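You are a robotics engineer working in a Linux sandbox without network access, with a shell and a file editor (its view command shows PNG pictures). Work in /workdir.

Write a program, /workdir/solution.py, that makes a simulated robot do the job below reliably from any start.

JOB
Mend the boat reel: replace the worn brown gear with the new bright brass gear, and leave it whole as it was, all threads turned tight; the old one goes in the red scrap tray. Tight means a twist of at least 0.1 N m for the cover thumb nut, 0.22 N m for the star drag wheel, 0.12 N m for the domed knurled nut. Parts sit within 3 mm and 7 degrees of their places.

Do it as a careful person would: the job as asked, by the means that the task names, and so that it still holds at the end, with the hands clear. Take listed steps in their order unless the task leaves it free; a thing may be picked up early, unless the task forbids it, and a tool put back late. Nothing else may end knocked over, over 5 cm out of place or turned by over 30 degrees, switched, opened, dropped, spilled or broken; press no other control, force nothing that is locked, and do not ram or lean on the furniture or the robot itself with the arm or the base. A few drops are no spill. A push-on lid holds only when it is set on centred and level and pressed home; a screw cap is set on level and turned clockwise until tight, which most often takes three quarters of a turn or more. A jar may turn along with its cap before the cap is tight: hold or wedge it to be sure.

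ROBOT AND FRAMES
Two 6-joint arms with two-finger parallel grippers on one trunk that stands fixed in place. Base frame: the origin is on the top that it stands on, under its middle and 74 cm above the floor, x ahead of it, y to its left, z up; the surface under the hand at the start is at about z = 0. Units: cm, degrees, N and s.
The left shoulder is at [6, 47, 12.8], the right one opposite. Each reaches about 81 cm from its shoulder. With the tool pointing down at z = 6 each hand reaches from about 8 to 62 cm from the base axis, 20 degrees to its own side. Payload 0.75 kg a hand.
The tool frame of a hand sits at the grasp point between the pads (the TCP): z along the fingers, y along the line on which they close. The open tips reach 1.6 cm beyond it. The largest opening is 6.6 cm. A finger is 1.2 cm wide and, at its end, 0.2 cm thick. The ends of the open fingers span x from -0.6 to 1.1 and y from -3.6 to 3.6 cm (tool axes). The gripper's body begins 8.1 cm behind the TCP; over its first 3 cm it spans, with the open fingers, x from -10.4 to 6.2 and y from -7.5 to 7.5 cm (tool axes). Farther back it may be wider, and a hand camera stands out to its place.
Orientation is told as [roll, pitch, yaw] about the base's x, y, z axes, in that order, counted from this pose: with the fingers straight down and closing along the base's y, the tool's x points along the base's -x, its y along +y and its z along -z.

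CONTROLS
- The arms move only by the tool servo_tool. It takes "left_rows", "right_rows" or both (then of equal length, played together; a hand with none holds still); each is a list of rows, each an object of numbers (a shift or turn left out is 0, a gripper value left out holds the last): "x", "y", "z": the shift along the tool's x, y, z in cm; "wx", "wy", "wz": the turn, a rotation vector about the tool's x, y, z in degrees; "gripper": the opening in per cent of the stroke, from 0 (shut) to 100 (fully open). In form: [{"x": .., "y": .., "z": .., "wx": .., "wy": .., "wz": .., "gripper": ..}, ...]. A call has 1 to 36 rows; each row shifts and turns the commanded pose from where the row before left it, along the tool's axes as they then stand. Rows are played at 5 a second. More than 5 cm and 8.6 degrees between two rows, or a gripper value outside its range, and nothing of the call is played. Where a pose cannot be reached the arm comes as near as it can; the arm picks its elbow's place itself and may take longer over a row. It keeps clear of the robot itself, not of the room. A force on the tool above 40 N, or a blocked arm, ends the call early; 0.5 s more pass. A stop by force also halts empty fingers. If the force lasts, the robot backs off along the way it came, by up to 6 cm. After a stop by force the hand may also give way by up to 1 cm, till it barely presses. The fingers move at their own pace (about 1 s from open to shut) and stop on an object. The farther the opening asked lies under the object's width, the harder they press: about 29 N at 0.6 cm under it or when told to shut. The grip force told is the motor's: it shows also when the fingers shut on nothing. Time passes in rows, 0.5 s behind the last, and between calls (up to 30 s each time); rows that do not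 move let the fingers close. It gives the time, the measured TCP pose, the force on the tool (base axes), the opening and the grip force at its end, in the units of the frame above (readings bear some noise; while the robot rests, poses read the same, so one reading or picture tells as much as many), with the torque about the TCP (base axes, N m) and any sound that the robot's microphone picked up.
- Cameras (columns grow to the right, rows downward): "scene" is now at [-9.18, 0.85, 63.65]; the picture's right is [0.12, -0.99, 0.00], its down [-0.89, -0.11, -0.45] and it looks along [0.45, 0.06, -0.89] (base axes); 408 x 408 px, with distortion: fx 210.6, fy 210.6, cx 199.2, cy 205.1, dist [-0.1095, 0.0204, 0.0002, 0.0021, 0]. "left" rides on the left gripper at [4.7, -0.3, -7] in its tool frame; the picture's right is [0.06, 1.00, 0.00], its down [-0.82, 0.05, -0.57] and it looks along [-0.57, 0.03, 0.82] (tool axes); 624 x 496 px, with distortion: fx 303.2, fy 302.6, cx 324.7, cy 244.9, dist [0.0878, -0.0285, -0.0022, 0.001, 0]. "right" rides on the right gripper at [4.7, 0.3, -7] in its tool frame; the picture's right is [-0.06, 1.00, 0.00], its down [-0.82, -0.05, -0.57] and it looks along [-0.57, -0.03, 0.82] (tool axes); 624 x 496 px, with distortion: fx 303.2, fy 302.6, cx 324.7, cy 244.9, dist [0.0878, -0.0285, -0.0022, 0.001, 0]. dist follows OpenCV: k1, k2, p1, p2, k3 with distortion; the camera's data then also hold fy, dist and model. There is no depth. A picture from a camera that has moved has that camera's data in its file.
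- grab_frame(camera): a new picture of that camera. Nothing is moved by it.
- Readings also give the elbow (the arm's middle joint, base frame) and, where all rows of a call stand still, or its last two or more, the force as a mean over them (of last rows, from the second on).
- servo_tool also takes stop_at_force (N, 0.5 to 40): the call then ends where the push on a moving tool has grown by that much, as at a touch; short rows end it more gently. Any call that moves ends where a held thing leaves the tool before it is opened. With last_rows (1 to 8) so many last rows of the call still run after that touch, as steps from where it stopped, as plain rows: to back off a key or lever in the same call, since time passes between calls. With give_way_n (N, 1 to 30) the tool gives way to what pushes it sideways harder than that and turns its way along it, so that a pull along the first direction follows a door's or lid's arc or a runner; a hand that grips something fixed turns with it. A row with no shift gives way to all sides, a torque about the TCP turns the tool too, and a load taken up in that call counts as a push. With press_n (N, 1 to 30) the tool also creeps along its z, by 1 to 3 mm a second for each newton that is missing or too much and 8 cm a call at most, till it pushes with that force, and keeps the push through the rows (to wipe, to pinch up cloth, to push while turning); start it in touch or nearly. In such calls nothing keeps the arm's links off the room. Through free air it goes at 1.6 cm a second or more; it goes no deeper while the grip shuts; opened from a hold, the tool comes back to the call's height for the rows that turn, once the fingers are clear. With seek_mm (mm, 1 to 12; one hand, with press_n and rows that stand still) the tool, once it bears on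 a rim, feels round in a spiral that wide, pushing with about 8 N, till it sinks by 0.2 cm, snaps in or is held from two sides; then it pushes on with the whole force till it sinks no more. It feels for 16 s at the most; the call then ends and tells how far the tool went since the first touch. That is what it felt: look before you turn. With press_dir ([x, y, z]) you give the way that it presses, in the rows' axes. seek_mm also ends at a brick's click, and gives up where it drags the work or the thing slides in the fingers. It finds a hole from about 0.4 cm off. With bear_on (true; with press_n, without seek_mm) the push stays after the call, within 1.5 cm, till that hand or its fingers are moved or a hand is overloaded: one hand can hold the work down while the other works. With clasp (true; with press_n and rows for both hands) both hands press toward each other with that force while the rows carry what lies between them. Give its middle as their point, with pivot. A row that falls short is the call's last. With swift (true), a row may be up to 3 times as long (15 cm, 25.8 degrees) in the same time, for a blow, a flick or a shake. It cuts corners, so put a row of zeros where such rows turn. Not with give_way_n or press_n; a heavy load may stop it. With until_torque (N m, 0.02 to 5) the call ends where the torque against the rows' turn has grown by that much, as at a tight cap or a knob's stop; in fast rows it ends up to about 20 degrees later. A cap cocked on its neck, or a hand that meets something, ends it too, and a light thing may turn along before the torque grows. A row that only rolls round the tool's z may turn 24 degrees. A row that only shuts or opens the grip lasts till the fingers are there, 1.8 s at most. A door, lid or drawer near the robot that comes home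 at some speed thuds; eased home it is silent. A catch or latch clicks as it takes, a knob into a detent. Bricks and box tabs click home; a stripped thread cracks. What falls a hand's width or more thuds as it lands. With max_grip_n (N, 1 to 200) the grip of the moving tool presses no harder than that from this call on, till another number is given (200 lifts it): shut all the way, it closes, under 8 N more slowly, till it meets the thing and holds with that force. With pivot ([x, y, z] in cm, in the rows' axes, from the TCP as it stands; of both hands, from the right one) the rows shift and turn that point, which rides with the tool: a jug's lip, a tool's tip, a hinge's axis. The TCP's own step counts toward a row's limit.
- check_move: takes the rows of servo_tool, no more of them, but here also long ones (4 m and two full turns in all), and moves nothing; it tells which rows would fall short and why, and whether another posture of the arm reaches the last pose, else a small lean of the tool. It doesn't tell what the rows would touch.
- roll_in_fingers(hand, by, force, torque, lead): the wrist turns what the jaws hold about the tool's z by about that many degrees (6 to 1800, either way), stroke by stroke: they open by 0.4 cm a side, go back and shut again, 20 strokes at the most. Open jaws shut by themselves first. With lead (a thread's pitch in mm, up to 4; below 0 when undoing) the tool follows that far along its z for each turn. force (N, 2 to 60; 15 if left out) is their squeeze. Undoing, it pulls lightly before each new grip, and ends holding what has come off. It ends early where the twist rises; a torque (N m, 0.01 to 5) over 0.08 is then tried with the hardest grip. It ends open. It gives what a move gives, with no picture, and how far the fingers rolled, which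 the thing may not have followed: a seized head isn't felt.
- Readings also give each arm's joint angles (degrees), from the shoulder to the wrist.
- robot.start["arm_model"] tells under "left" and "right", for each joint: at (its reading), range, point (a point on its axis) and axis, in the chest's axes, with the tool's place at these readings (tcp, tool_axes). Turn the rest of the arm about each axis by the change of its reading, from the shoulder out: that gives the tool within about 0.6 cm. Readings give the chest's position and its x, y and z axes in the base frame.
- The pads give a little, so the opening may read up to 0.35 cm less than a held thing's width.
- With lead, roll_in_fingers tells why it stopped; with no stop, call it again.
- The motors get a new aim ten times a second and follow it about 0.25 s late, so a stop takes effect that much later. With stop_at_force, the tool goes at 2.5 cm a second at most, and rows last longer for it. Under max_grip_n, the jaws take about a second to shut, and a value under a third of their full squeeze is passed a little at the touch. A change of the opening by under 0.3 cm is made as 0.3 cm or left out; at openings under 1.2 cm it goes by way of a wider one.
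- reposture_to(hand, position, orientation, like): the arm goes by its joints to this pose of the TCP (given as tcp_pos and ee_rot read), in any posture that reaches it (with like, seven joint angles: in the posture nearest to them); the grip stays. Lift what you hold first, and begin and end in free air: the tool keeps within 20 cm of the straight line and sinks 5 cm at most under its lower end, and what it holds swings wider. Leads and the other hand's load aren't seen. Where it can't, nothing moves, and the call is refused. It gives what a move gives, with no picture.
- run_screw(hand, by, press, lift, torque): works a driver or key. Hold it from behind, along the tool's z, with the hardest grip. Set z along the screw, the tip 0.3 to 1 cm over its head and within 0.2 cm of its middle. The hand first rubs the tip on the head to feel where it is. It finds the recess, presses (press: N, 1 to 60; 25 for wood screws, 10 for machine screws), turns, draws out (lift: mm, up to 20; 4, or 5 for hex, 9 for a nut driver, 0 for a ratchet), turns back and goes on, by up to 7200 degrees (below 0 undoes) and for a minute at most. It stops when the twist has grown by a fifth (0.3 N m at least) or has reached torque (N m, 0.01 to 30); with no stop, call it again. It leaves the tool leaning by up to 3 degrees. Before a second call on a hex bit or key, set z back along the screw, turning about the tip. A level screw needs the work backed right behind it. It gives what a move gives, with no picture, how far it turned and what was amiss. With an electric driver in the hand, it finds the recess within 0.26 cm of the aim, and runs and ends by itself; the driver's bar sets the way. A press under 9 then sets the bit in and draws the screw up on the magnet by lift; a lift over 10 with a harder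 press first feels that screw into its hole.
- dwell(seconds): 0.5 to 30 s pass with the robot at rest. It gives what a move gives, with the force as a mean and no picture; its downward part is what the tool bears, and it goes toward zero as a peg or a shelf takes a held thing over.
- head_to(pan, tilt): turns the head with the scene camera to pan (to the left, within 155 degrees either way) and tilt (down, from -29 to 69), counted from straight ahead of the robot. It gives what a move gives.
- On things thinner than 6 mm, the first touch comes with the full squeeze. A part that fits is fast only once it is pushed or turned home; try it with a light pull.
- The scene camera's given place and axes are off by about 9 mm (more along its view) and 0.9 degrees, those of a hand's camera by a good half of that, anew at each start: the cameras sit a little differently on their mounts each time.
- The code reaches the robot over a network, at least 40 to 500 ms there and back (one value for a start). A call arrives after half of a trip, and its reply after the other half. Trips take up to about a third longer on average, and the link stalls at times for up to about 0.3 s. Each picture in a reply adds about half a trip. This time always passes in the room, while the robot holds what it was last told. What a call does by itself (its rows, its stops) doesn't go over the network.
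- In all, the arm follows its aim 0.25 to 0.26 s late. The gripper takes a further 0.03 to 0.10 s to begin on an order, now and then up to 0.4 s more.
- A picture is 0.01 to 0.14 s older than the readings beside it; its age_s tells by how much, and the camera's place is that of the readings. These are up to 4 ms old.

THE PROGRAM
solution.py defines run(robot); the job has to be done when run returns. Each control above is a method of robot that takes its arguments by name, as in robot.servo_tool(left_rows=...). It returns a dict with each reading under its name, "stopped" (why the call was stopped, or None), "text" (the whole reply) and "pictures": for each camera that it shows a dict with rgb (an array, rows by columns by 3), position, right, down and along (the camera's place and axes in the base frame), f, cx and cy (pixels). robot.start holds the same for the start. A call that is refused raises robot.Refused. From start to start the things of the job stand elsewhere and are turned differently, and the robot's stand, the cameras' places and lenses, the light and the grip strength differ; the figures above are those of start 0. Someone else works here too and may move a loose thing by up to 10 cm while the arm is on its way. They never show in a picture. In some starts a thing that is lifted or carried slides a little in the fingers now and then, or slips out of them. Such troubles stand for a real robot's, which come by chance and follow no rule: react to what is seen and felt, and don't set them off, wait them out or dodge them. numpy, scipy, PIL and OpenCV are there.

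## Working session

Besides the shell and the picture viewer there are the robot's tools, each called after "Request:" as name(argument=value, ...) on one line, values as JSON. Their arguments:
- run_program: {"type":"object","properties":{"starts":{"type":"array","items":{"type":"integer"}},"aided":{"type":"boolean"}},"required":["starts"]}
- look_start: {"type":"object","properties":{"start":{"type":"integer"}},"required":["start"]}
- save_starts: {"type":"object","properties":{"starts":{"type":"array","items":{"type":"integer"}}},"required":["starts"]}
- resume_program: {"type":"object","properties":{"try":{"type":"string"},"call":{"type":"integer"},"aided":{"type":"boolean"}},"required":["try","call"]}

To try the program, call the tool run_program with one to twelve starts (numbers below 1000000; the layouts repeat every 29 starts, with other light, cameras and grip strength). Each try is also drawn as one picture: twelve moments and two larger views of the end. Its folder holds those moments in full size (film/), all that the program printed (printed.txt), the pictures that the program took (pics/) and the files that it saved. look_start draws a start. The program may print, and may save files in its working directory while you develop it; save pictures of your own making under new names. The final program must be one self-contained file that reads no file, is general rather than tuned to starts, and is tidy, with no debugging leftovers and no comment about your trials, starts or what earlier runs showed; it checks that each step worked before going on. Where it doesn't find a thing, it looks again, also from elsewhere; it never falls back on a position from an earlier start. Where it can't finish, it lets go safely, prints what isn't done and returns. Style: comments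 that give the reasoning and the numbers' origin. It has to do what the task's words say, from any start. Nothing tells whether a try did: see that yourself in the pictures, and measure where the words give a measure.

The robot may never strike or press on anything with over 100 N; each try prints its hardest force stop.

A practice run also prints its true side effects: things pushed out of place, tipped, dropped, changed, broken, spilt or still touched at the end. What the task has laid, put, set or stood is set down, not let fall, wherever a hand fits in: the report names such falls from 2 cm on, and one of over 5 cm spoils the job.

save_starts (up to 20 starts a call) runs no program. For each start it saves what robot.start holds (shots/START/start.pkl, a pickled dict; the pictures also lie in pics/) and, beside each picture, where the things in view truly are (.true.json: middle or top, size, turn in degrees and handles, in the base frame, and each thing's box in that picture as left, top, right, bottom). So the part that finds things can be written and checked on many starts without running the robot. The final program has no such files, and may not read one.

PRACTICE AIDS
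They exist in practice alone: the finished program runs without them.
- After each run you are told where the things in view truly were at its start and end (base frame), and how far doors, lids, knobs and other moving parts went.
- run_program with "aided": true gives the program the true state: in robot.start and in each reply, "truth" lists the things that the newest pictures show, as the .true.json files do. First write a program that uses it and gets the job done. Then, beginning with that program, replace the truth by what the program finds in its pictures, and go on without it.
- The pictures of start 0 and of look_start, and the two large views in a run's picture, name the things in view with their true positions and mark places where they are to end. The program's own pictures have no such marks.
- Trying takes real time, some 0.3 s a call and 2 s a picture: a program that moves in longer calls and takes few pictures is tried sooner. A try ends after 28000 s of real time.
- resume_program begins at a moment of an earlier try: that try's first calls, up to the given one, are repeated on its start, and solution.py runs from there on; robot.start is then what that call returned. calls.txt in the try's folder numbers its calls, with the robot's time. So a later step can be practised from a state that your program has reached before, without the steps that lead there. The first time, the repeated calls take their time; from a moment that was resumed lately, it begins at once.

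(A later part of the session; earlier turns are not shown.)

```bash
cd /workdir; grep -E "STEP|search|TROUBLE|picked|laid|GAVE|heard|force on" runs/043_start28/log.txt | sed 's/array//; s/  */ /g' | cut -c1-150
```

```text
[858] STEP domed nut
[861] search domed nut p0861 [(0.92, ([ 7.54, 14.8 , 1.9 ]), 180)] TRUE [8.0, 14.8, 0.8] y3 t180
[876] TROUBLE the fingers do not get down round the domed nut
[881] search domed nut p0881 [(0.91, ([ 7.5 , 14.82, 1.9 ]), 180)] TRUE [8.0, 14.8, 0.8] y3 t180
[899] TROUBLE the fingers do not get down round the domed nut
[904] search domed nut p0904 [(0.91, ([ 7.56, 14.84, 1.9 ]), 180)] TRUE [8.0, 14.8, 0.8] y3 t180
[928] picked domed nut 1.98 [ 0.09 0.13 -0.24 -0.45 -0. -0.16] skew 0
[943] laid domed nut [25.77 29.14 0.32 -0.02 0.22 92.87]
[944] STEP spacer sleeve
[947] search spacer sleeve p0947 [(0.83, ([15.29, -2.51, 1.3 ]), 90)] TRUE [13.8, 22.4, 0.9] y149 t90
[951] TROUBLE there is no room for the hand at the spacer sleeve
[956] search spacer sleeve p0956 [(0.61, ([15.22, 0.89, 1.3 ]), 90)] TRUE 
[959] search spacer sleeve p0959 [(0.7, ([15.13, 3.34, 1.3 ]), 90)] TRUE 
[963] TROUBLE there is no room for the hand at the spacer sleeve
[968] search spacer sleeve p0968 [(0.64, ([24.86, 6.37, 2.05]), 90)] TRUE 
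[975] TROUBLE the spacer sleeve is not where it was
[980] search spacer sleeve p0980 [(0.46, ([29.07, 9.08, 2.05]), 90)] TRUE 
[983] search spacer sleeve p0983 [(0.67, ([13.89, 23.2 , 1.3 ]), 90)] TRUE [13.8, 22.4, 0.9] y149 t90
[1001] picked spacer sleeve 1.63 [ 0.01 -0. 0.02 0.06 -0.08 -0.1 ] skew -60
[1017] laid spacer sleeve [-2.7 26.27 0.86 -7.99 90.25 7.41]
[1025] TROUBLE the spacer sleeve is not where it was
[1030] search spacer sleeve p1030 [(0.77, ([-2.69, 26.69, 1.3 ]), 90)] TRUE [-1.2, 26.7, 0.9] y100 t90
[1047] picked spacer sleeve 1.67 [-0.09 -0. -0. 0.16 -1.31 -0.41] skew -46
[1063] laid spacer sleeve [ -1.51 26.51 2.69 162.65 -76.89 -0.41]
[1082] picked spacer sleeve 1.67 [-0.03 0. -0.03 -0.08 -0.99 0.03] skew -1
[1096] laid spacer sleeve [-1.09 26.42 -0.01 -1.49 0.39 10.87]
[1097] STEP near thumb nut
[1100] search near thumb nut p1100 [(0.68, ([ 0.32, 14.11, 1.41]), 90)] TRUE [17.3, 26.4, 1.0] y29 t90 [-2.2, 21.2, 0.7] y97 t0
[1122] TROUBLE the fingers did not get hold of the near thumb nut
[1126] search near thumb nut p1126 [(0.66, ([ 0.75, 18.72, 1.41]), 90)] TRUE [17.3, 26.4, 1.0] y29 t90 [-2.2, 21.2, 0.7] y97 t0
[1137] TROUBLE the near thumb nut is not where it was
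[1142] search near thumb nut p1142 [(0.66, ([-2.55, 21.27, 0.41]), 0)] TRUE [17.3, 26.4, 1.0] y29 t90 [-2.2, 21.2, 0.7] y97 t0
[1159] picked near thumb nut 1.86 [ 0. -0.05 -0.01 -0.88 -1.1 -0.09] skew -1
[1179] laid near thumb nut [11.55 -8.11 0.09 -1. 0.03 35.56]
[1180] STEP far thumb nut
[1183] search far thumb nut p1183 [(0.52, ([17.28, 25.61, 1.41]), 90)] TRUE [17.3, 26.4, 1.0] y29 t90 [12.2, -8.0, 0.7] y126 t0
[1186] search far thumb nut p1186 [(0.52, ([17.28, 25.61, 1.41]), 90)] TRUE [17.3, 26.4, 1.0] y29 t90 [12.2, -8.0, 0.7] y126 t0
[1189] search far thumb nut p1189 [(0.61, ([17.38, 25.57, 1.41]), 90)] TRUE [17.3, 26.4, 1.0] y29 t90 [12.2, -8.0, 0.7] y126 t0
[1192] search far thumb nut scene [(0.73, ([ 9.05, 29.16, 1.41]), 90)] TRUE [17.3, 26.4, 1.0] y29 t90 [12.2, -8.0, 0.7] y126 t0
[1196] TROUBLE the far thumb nut is not where it was
[1201] search far thumb nut p1201 [(0.55, ([0.3 , 9.28, 0.41]), 0)] TRUE [17.3, 26.4, 1.0] y29 t90 [12.2, -8.0, 0.7] y126 t0
[1204] search far thumb nut p1204 [(0.6, ([17. , 25.44, 1.41]), 90)] TRUE [17.3, 26.4, 1.0] y29 t90 [12.2, -8.0, 0.7] y126 t0
[1207] search far thumb nut p1207 [(0.6, ([17. , 25.44, 1.41]), 90)] TRUE [17.3, 26.4, 1.0] y29 t90 [12.2, -8.0, 0.7] y126 t0
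[1210] search far thumb nut scene [(0.78, ([24.94, -5.18, 1.41]), 90)] TRUE [17.3, 26.4, 1.0] y29 t90 [12.2, -8.0, 0.7] y126 t0
[1214] TROUBLE the far thumb nut is not where it was
[1219] search far thumb nut p1219 [(0.4, ([15.33, -3.66, 1.41]), 90)] TRUE [17.3, 26.4, 1.0] y29 t90 [12.2, -8.0, 0.7] y126 t0
[1222] search far thumb nut p1222 [(0.41, ([21.85, -1.67, 9.41]), 90)] TRUE [17.3, 26.4, 1.0] y29 t90 [12.2, -8.0, 0.7] y126 t0
[1225] search far thumb nut p1225 [(0.55, ([-0.91, 11.24, 0.41]), 0)] TRUE [17.3, 26.4, 1.0] y29 t90 [12.2, -8.0, 0.7] y126 t0
[1228] search far thumb nut scene [(0.75, ([20.68, -2.27, 9.41]), 90)] TRUE [17.3, 26.4, 1.0] y29 t90 [12.2, -8.0, 0.7] y126 t0
[1229] TROUBLE there is no room for the hand at the far thumb nut
[1234] search far thumb nut p1234 [(0.48, ([16.39, -1.42, 9.41]), 90)] TRUE [17.3, 26.4, 1.0] y29 t90 [12.2, -8.0, 0.7] y126 t0
[1237] search far thumb nut p1237 [(0.57, ([14.9 , 4.8 , 1.41]), 90)] TRUE [17.3, 26.4, 1.0] y29 t90 [12.2, -8.0, 0.7] y126 t0
[1240] search far thumb nut p1240 [(0.57, ([14.9 , 4.8 , 1.41]), 90)] TRUE [17.3, 26.4, 1.0] y29 t90 [12.2, -8.0, 0.7] y126 t0
[1243] search far thumb nut scene [(0.69, ([19.61, 7.82, 9.41]), 90)] TRUE [17.3, 26.4, 1.0] y29 t90 [12.2, -8.0, 0.7] y126 t0
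[1247] TROUBLE the far thumb nut is not where it was
[1252] search far thumb nut p1252 [(0.51, ([14.95, -3.03, 1.41]), 90)] TRUE [17.3, 26.4, 1.0] y29 t90 [12.2, -8.0, 0.7] y126 t0
[1255] search far thumb nut p1255 [(0.51, ([14.95, -3.03, 1.41]), 90)] TRUE [17.3, 26.4, 1.0] y29 t90 [12.2, -8.0, 0.7] y126 t0
[1258] search far thumb nut p1258 [(0.51, ([14.95, -3.03, 1.41]), 90)] TRUE [17.3, 26.4, 1.0] y29 t90 [12.2, -8.0, 0.7] y126 t0
[1261] search far thumb nut scene [(0.65, ([23.35, 9.32, 1.41]), 90)] TRUE [17.3, 26.4, 1.0] y29 t90 [12.2, -8.0, 0.7] y126 t0
[1265] TROUBLE the far thumb nut is not where it was
[1267] GAVE UP the far thumb nut is not where it was
[1268] STEP handle
[1285] picked handle 1.67 [ 0.2 -0.04 -0.03 0.14 0. -0.07] skew 0
[1301] laid handle [ 9.42 9.24 0.22 0.41 0.19 20.39]
[1302] STEP cover
[1305] search cover p1305 [(0.89, ([ 8.54, 27.96, 0.4 ]), 0)] TRUE [8.5, 29.1, 1.5] y-64 t0
[1324] picked cover 4.98 [-0.01 -0.01 -0.05 0.06 0.35 -0.7 ] skew 0
[1340] laid cover [ -3.35 31.18 0.06 -1.16 0.53 -17.63]
[1341] STEP worn gear
[1344] search worn gear p1344 [(0.8, ([17.93, 18.02, 1.84]), 180)] TRUE [18.4, 18.1, 1.2] y-123 t180
[1361] TROUBLE the fingers do not get down round the worn gear
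[1366] search worn gear p1366 [(0.83, ([17.99, 17.95, 1.84]), 180)] TRUE [18.5, 18.0, 1.2] y-123 t180
[1394] picked worn gear 3.65 [ 0.02 -0.04 -0.07 -0.43 0.2 0.11] skew 0
[1412] laid worn gear [ 20.56 17.66 1.91 5.49 179.44 -1.4 ]
```

```bash
cd /workdir && ls && wc -l src/*.py && cat mk.sh && cat src/a_geom.py src/b_*.py
```

```text
__pycache__
backup
dev
m.png
m2.png
mk.sh
pics
runs
shots
solution.py
src
start0
summ.py
   99 src/a_geom.py
  273 src/b_arm.py
  370 src/c_vision.py
  115 src/d_models.py
   61 src/e_eye.py
  152 src/f_bench.py
  637 src/g_job.py
   14 src/h_run.py
 1721 total
#!/bin/bash
cd /workdir; cat src/[a-g]_*.py dev/hooks.py "$@" > solution.py; python3 -m py_compile solution.py
from contextlib import suppress
from functools import lru_cache

import cv2
import numpy as np
from scipy.optimize import least_squares
from scipy.spatial.transform import Rotation

# ----------------------------------------------------------------------------
# Poses: 4 x 4 matrices, lengths in cm
# ----------------------------------------------------------------------------

FINGERS_DOWN = np.diag([-1.0, 1.0, -1.0])


def unit(v):
    return v / (np.linalg.norm(v, axis=-1, keepdims=True) + 1e-12)


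def spacing(points, place):
    """Level distance."""
    return np.linalg.norm((np.asarray(points) - place)[..., :2], axis=-1)


def rot(vector):
    return cv2.Rodrigues(np.asarray(vector, float))[0]


def rotvec(matrix):
    return Rotation.from_matrix(matrix[:3, :3]).as_rotvec()


def pose(place=(0, 0, 0), axes=np.eye(3)):
    m = np.eye(4)
    m[:3, :3], m[:3, 3] = axes, place
    return m


def inv(m):
    return pose(-m[:3, :3].T @ m[:3, 3], m[:3, :3].T)


def apply(m, points):
    return np.asarray(points, float) @ m[:3, :3].T + m[:3, 3]


def from_six(six):
    return pose(six[:3], rot(six[3:]))


def to_six(m):
    return np.r_[m[:3, 3], rotvec(m)]


def upright(place=(0, 0, 0), yaw=0.0):
    return pose(place, rot([0, 0, np.radians(yaw)]))


def hand_down(place, yaw=0.0):
    return upright(place, yaw) @ pose(axes=FINGERS_DOWN)


def raised(m, by):
    return pose((0, 0, by)) @ m


def backed(m, by):
    return m @ pose((0, 0, -by))


def yaw_of(m):
    """Heading of the y axis, which an upright part and a downward hand share."""
    return np.degrees(np.arctan2(-m[0, 1], m[1, 1]))


def lean_of(m):
    return np.degrees(np.arccos(np.clip(m[2, 2], -1, 1)))


def settled(m):
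    """The nearest attitude in which a thing lies still: upright, on its side or upside down."""
    over = np.radians(wrap(lean_of(m), 90))
    return pose(axes=rot(over * unit(np.cross(m[:3, 2], [0, 0, 1]))) @ m[:3, :3])


def wrap(angle, period=360.0):
    return (angle + period / 2) % period - period / 2


def shares(steps):
    """Even fractions up to 1, in more than that many steps."""
    return np.linspace(0, 1, int(abs(steps)) + 2)[1:]


def nearest_rotation(matrix):
    u, _, vt = np.linalg.svd(matrix)
    return u @ vt


# ----------------------------------------------------------------------------
# One arm: kinematics, moves and the fight against joint friction
# ----------------------------------------------------------------------------

STROKE = 6.6                    # largest opening
JOINTS = [0, 1, 3, 4, 5, 6]     # the third of the seven readings is a dummy
WRIST = np.eye(6)[5]
WRIST_RANGE = 170.0             # of 175 degrees either way
# A joint starts to move only when its command leads it by half of this (measured with
# small steps to and fro; the lower figures, so that a correction never overshoots).
DEAD_BAND = np.radians([0.3, 1.7, 0.4, 0.25, 0.1, 0.1])
HAND = 20.0                     # from the wrist to the TCP
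REACH = 59.0                    # from the shoulder to the wrist; stretched out it is 60.6
TRAVEL = 20.0                   # at this height of the TCP every held part clears the reel


class Trouble(Exception):
    """A step did not work."""


class Arm:
    """All poses are those of the arm's model with its joint offsets corrected."""

    def __init__(self, robot, side):
        self.robot, self.side = robot, side
        self.sign = 1 if side == "left" else -1
        self.reply = robot.start
        model = robot.start["arm_model"][side]
        self.senses = np.array([1, 1, 1, 1, 1, self.sign])     # the right wrist reads the other way round
        self.zero = np.radians(model["at"])[JOINTS] * self.senses
        self.limits = np.radians(np.array(model["range"])[JOINTS] + [6, -6])
        self.limits[4, 0] = np.radians(15)      # a straight wrist would make the forearm whirl
        self.points = np.array(model["point"])[JOINTS]
        self.axes = unit(np.array(model["axis"])[JOINTS]) * self.senses[:, None]
        self.tool = pose(model["tcp"], nearest_rotation(np.array(model["tool_axes"]).T))
        self.chest = pose(robot.start["chest position"])
        self.offsets, self.frame = np.zeros(6), pose()
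        self.take(robot.start)
        self.aim = self.joints.copy()
        self.pushed = np.zeros(6)

    def read(self, name):
        return np.array(self.reply[f"{self.side}_{name}"])

    @property
    def pose(self):
        return self.forward(self.joints + self.offsets)

    @property
    def shoulder(self):
        return apply(self.frame @ self.chest, self.points[1])

    @property
    def wrist(self):
        return np.degrees(self.joints[5])

    @property
    def width(self):
        return float(self.read("gripper_width"))

    @property
    def thrust(self):
        """The force against the fingers' tips; friction alone makes up to 9 N of it either way."""
        return -float(self.read("wrist_force") @ self.pose[:3, 2])

    def take(self, reply):
        """Keep a reply. The pose is told more finely than the joints, so solve for these."""
        self.reply = reply
        turn = Rotation.from_euler("xyz", self.read("ee_rot"), degrees=True).as_matrix()
        told = pose(self.read("tcp_pos"), turn @ FINGERS_DOWN)
        self.joints = self.solve(self.frame @ told, np.radians(self.read("joint angles"))[JOINTS] * self.senses)

    def forward(self, joints, jacobian=False):
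        m, axes, points = self.frame @ self.chest, [], []
        for axis, point, angle in zip(self.axes, self.points, joints - self.zero):
            axes.append(m[:3, :3] @ axis)
            points.append(apply(m, point))
            turn = rot(axis * angle)
            m = m @ pose(point - turn @ point, turn)
        m = m @ self.tool
        if jacobian:
            return m, np.hstack([np.cross(axes, m[:3, 3] - np.array(points)), axes]).T
        return m

    def solve(self, goal, joints):
        """Damped inverse kinematics; a radian counts as the hand's length."""
        joints = joints.copy()
        for _ in range(40):
            m, jac = self.forward(joints, True)
            jac[3:] *= HAND
            miss = np.r_[goal[:3, 3] - m[:3, 3], HAND * rotvec(goal @ inv(m))]
            if np.abs(miss).max() < 1e-3:
                break
            step = np.linalg.solve(jac.T @ jac + 0.05 * np.eye(6), jac.T @ miss)
            joints += step * min(1, 0.4 / np.abs(step).max())
        return joints

    def joints_for(self, goal):
        """Start from the first posture, swung toward the goal, so that the elbow stays up."""
        seed, here = self.zero.copy(), self.forward(self.zero)
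        seed[0] += self.axes[0, 2] * np.radians(self.natural_yaw(goal[:3, 3]) - self.natural_yaw(here[:3, 3]))
        seed[5] += np.radians(wrap(yaw_of(goal) - yaw_of(self.forward(seed))))
        return self.solve(goal, seed) - self.offsets

    def natural_yaw(self, place):
        """The hand's yaw there when the wrist is in the middle of its range."""
        away = np.asarray(place)[:2] - self.shoulder[:2]
        return np.degrees(np.arctan2(away[1], away[0]))

    def wrist_at(self, goal):
        return wrap(yaw_of(goal) - self.natural_yaw(goal[:3, 3]))

    def down_at(self, place, wrist):
        return hand_down(place, self.natural_yaw(place) + wrist)

    def within_reach(self, goal):
        """The pose drawn in level toward the shoulder, as far as that is needed."""
        away = apply(goal, (0, 0, -HAND)) - self.shoulder
        excess = np.linalg.norm(away[:2]) - np.sqrt(REACH ** 2 - away[2] ** 2)
        return pose(-max(excess, 0) * unit(away * [1, 1, 0])) @ goal

    def reaches(self, goal):
        joints, (low, high) = self.joints_for(goal)[:5], self.limits[:5].T
        return np.allclose(self.within_reach(goal), goal) and bool(((low < joints) & (joints < high)).all())

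    def can_take(self, goal):
        """Also asks the robot, which knows where its own body is."""
        if not (self.reaches(goal) and self.reaches(backed(goal, 4))):
            return False
        rows = self.rows_for(self.path_to(*self.way_to(goal), step=20, turn=45, roll=60))
        return "fall short" not in self.robot.check_move(**{f"{self.side}_rows": rows})["text"]

    def rows_for(self, path):
        poses = [self.forward(joints) for joints in [self.aim, *path]]
        steps = [to_six(inv(a) @ b) for a, b in zip(poses, poses[1:])]
        return [dict(zip(("x", "y", "z", "wx", "wy", "wz"), map(float, [*step[:3], *np.degrees(step[3:])]))) for step in steps]

    def play(self, path, opening=None, **options):
        """Play a list of commanded joint positions; tells why it was stopped, if it was."""
        for first in range(0, len(path), 36):
            rows = self.rows_for(path[first:first + 36])
            if opening is not None:
                rows[0]["gripper"] = float(np.clip(100 * opening / STROKE, 0, 100))
            self.take(self.robot.servo_tool(**{f"{self.side}_rows": rows}, **options))
            for joints in path[first:first + 36]:
                self.aim, self.pushed = joints, np.clip(self.pushed + joints - self.aim, -DEAD_BAND / 2, DEAD_BAND / 2)
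            stopped = self.reply["stopped"] or ("out of reach" if "out of reach" in self.reply["text"] else None)
            if stopped:
                self.forget_aim()
                return stopped
        return None

    def forget_aim(self):
        self.aim, self.pushed = self.joints.copy(), np.zeros(6)

    def commands_for(self, stops):
        """A joint that has to turn back gets the slack of its dead band added."""
        path, lead = [], self.pushed
        for before, stop in zip([self.joints, *stops], stops):
            lead = np.clip(lead + 4 * (stop - before), -DEAD_BAND / 2, DEAD_BAND / 2)
            path.append(self.aim + stop - self.joints + lead - self.pushed)
        return path

    def path_to(self, *goals, step=2.5, turn=5.0, roll=23.0):
        """Commands that take the hand along straight lines through the goals."""
        stops = [self.joints]
        for goal in goals:
            # The wrist goes the way round that its range allows, and big rolls come first.
            spin = wrap(self.joints_for(goal)[5], 2 * np.pi) - stops[-1][5]
            if abs(spin) > np.radians(30):
                stops += [stops[-1] + WRIST * spin * share for share in shares(np.degrees(spin) / roll)]
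            start = self.forward(stops[-1] + self.offsets)
            shift, swing = goal[:3, 3] - start[:3, 3], rotvec(inv(start) @ goal)
            for share in shares(max(np.linalg.norm(shift) / step, np.degrees(np.linalg.norm(swing)) / turn)):
                between = pose(start[:3, 3] + share * shift, start[:3, :3] @ rot(share * swing))
                stops.append(self.solve(between, stops[-1] + self.offsets) - self.offsets)
        return self.commands_for(stops[1:])

    def move(self, *goals, **pace):
        return self.play(self.path_to(*map(self.within_reach, goals), **pace))

    def way_up(self, start):
        """Poses from there up to the travel height; the hand comes level on the last stretch."""
        poses = [raised(start, by) for by in np.arange(5, TRAVEL - 4 - start[2, 3], 5)]
        return [self.within_reach(m) for m in poses + [hand_down([*start[:2, 3], max(TRAVEL, start[2, 3])], yaw_of(start))]]

    def way_to(self, goal):
        """Up, round the head's post and down. The wrist rolls at the end that is farther from the post."""
        up, down = self.way_up(self.pose), self.way_up(goal)[::-1]
        line = np.linspace(up[-1][:3, 3], down[0][:3, 3], 9)
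        room = spacing(line, 0)
        wrist = np.clip(self.wrist_at(up[-1] if room[0] < room[-1] else down[0]), -160, 160)
        if room.min() < min(14, room[0], room[-1]) - 0.5:
            up.append(self.down_at(line[room.argmin()] * [15 / room.min(), 15 / room.min(), 1], wrist))
        if room[0] < room[-1]:
            up.append(self.down_at(line[-1], wrist))
        return [self.within_reach(m) for m in [*up, *down, goal]]

    def travel(self, goal, roll=23.0):
        stopped = self.move(*self.way_to(goal), roll=roll)
        if stopped:
            raise Trouble(f"the {self.side} arm was stopped on its way ({stopped})")

    def small_step(self, shift, swing=(0, 0, 0)):
        """The shoulder, whose friction is by far the worst, is left at rest; the hand may lean a degree for it."""
        jac, weight = self.forward(self.joints + self.offsets, True)[1] * [1, 0, 1, 1, 1, 1], np.array([1, 1, 1, 2, 2, HAND])
        return np.linalg.lstsq(jac * weight[:, None], np.r_[shift, swing] * weight, rcond=None)[0]

    def nudge(self, goal):
        """Each small step scatters by half a millimetre, so only a part of the sideways error is corrected."""
        shift, swing = goal[:3, 3] - self.pose[:3, 3], rotvec(goal @ inv(self.pose))
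        if np.linalg.norm(swing[:2]) > np.radians(1.3) or abs(swing[2]) > 0.1 or np.linalg.norm(shift) > 1:
            return self.move(goal)
        step = self.small_step(shift * [0.6, 0.6, 1], swing * [0.6, 0.6, 1])
        lead = np.clip(self.pushed + 4 * step, -DEAD_BAND / 2, DEAD_BAND / 2) * [1, 0, 1, 1, 1, 1]
        stopped = self.play([self.aim + step + lead - self.pushed])
        if not stopped:
            self.pushed = lead
        return stopped

    def settle(self, goal, sideways=0.07, upward=0.12):
        """Work the hand onto the goal, but not against something that bears it."""
        for _ in range(8):
            if abs(self.thrust) > 14:
                goal = raised(goal, self.pose[2, 3] - goal[2, 3] + 0.1 * np.sign(self.thrust))
            miss = goal[:3, 3] - self.pose[:3, 3]
            turned = abs(wrap(yaw_of(goal) - yaw_of(self.pose))) > 1.5
            if np.linalg.norm(miss[:2]) < sideways and abs(miss[2]) < upward and not turned or self.nudge(goal):
                break

    def creep(self, goal, step=0.3, play=0.0, force=13.0):
        """Go along the tool's axis to the goal in small steps; False if that force holds it back.

        Friction alone may hold the hand back by a centimetre, so a lag says little. Sideways
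        errors within `play` are left, so as not to fight a pin that guides the part."""
        def place():
            return apply(inv(goal), self.pose[:3, 3])
        way, lag, free = -np.sign(place()[2]), 0.0, self.aim
        for _ in range(80):
            before = place()
            if -way * before[2] < 0.06:
                return True
            asked = np.clip(abs(before[2]), 0.12, 0.2 if lag > 0.25 else step)
            kept = before[:2] * min(1, play / (np.linalg.norm(before[:2]) + 1e-9))
            if self.nudge(goal @ pose([*kept, before[2] + way * asked])):
                return False
            gone = way * (place()[2] - before[2])
            lag = 0.0 if gone > 0.5 * asked else lag + asked - gone
            if way * self.thrust > (force if lag else force + 8) or lag > 2:
                break
            if way * self.thrust < 10 and not lag:
                free = self.aim
        log('blocked', round(way * self.thrust), round(lag, 2), round(place()[2], 2))  #D
        self.play([free])
        return False

    def spin(self, degrees, radius, step=23.0, **options):
        """Turn the wrist (positive undoes) while friction locks the other joints. With a radius,
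        these carry the TCP round an upright axis that lies so far behind it along the tool's x."""
        degrees = np.clip(self.wrist + degrees, -WRIST_RANGE, WRIST_RANGE) - self.wrist
        crank, step = radius * self.pose[:3, 0], min(step, 8) if radius else step     # only a pure roll may be faster
        return self.play(self.commands_for([self.joints + WRIST * angle + self.small_step(rot([0, 0, angle]) @ crank - crank)
                                            for angle in np.radians(degrees) * shares(degrees / step)]), **options)

    def relax(self):
        """Centre the commands in the dead bands, so that nothing drives the arm on."""
        if np.abs(self.pushed[:5]).max() > 1e-6:
            self.play([self.aim - self.pushed])

    def grip(self, opening, **options):
        return self.play([self.aim], opening, **options)
```

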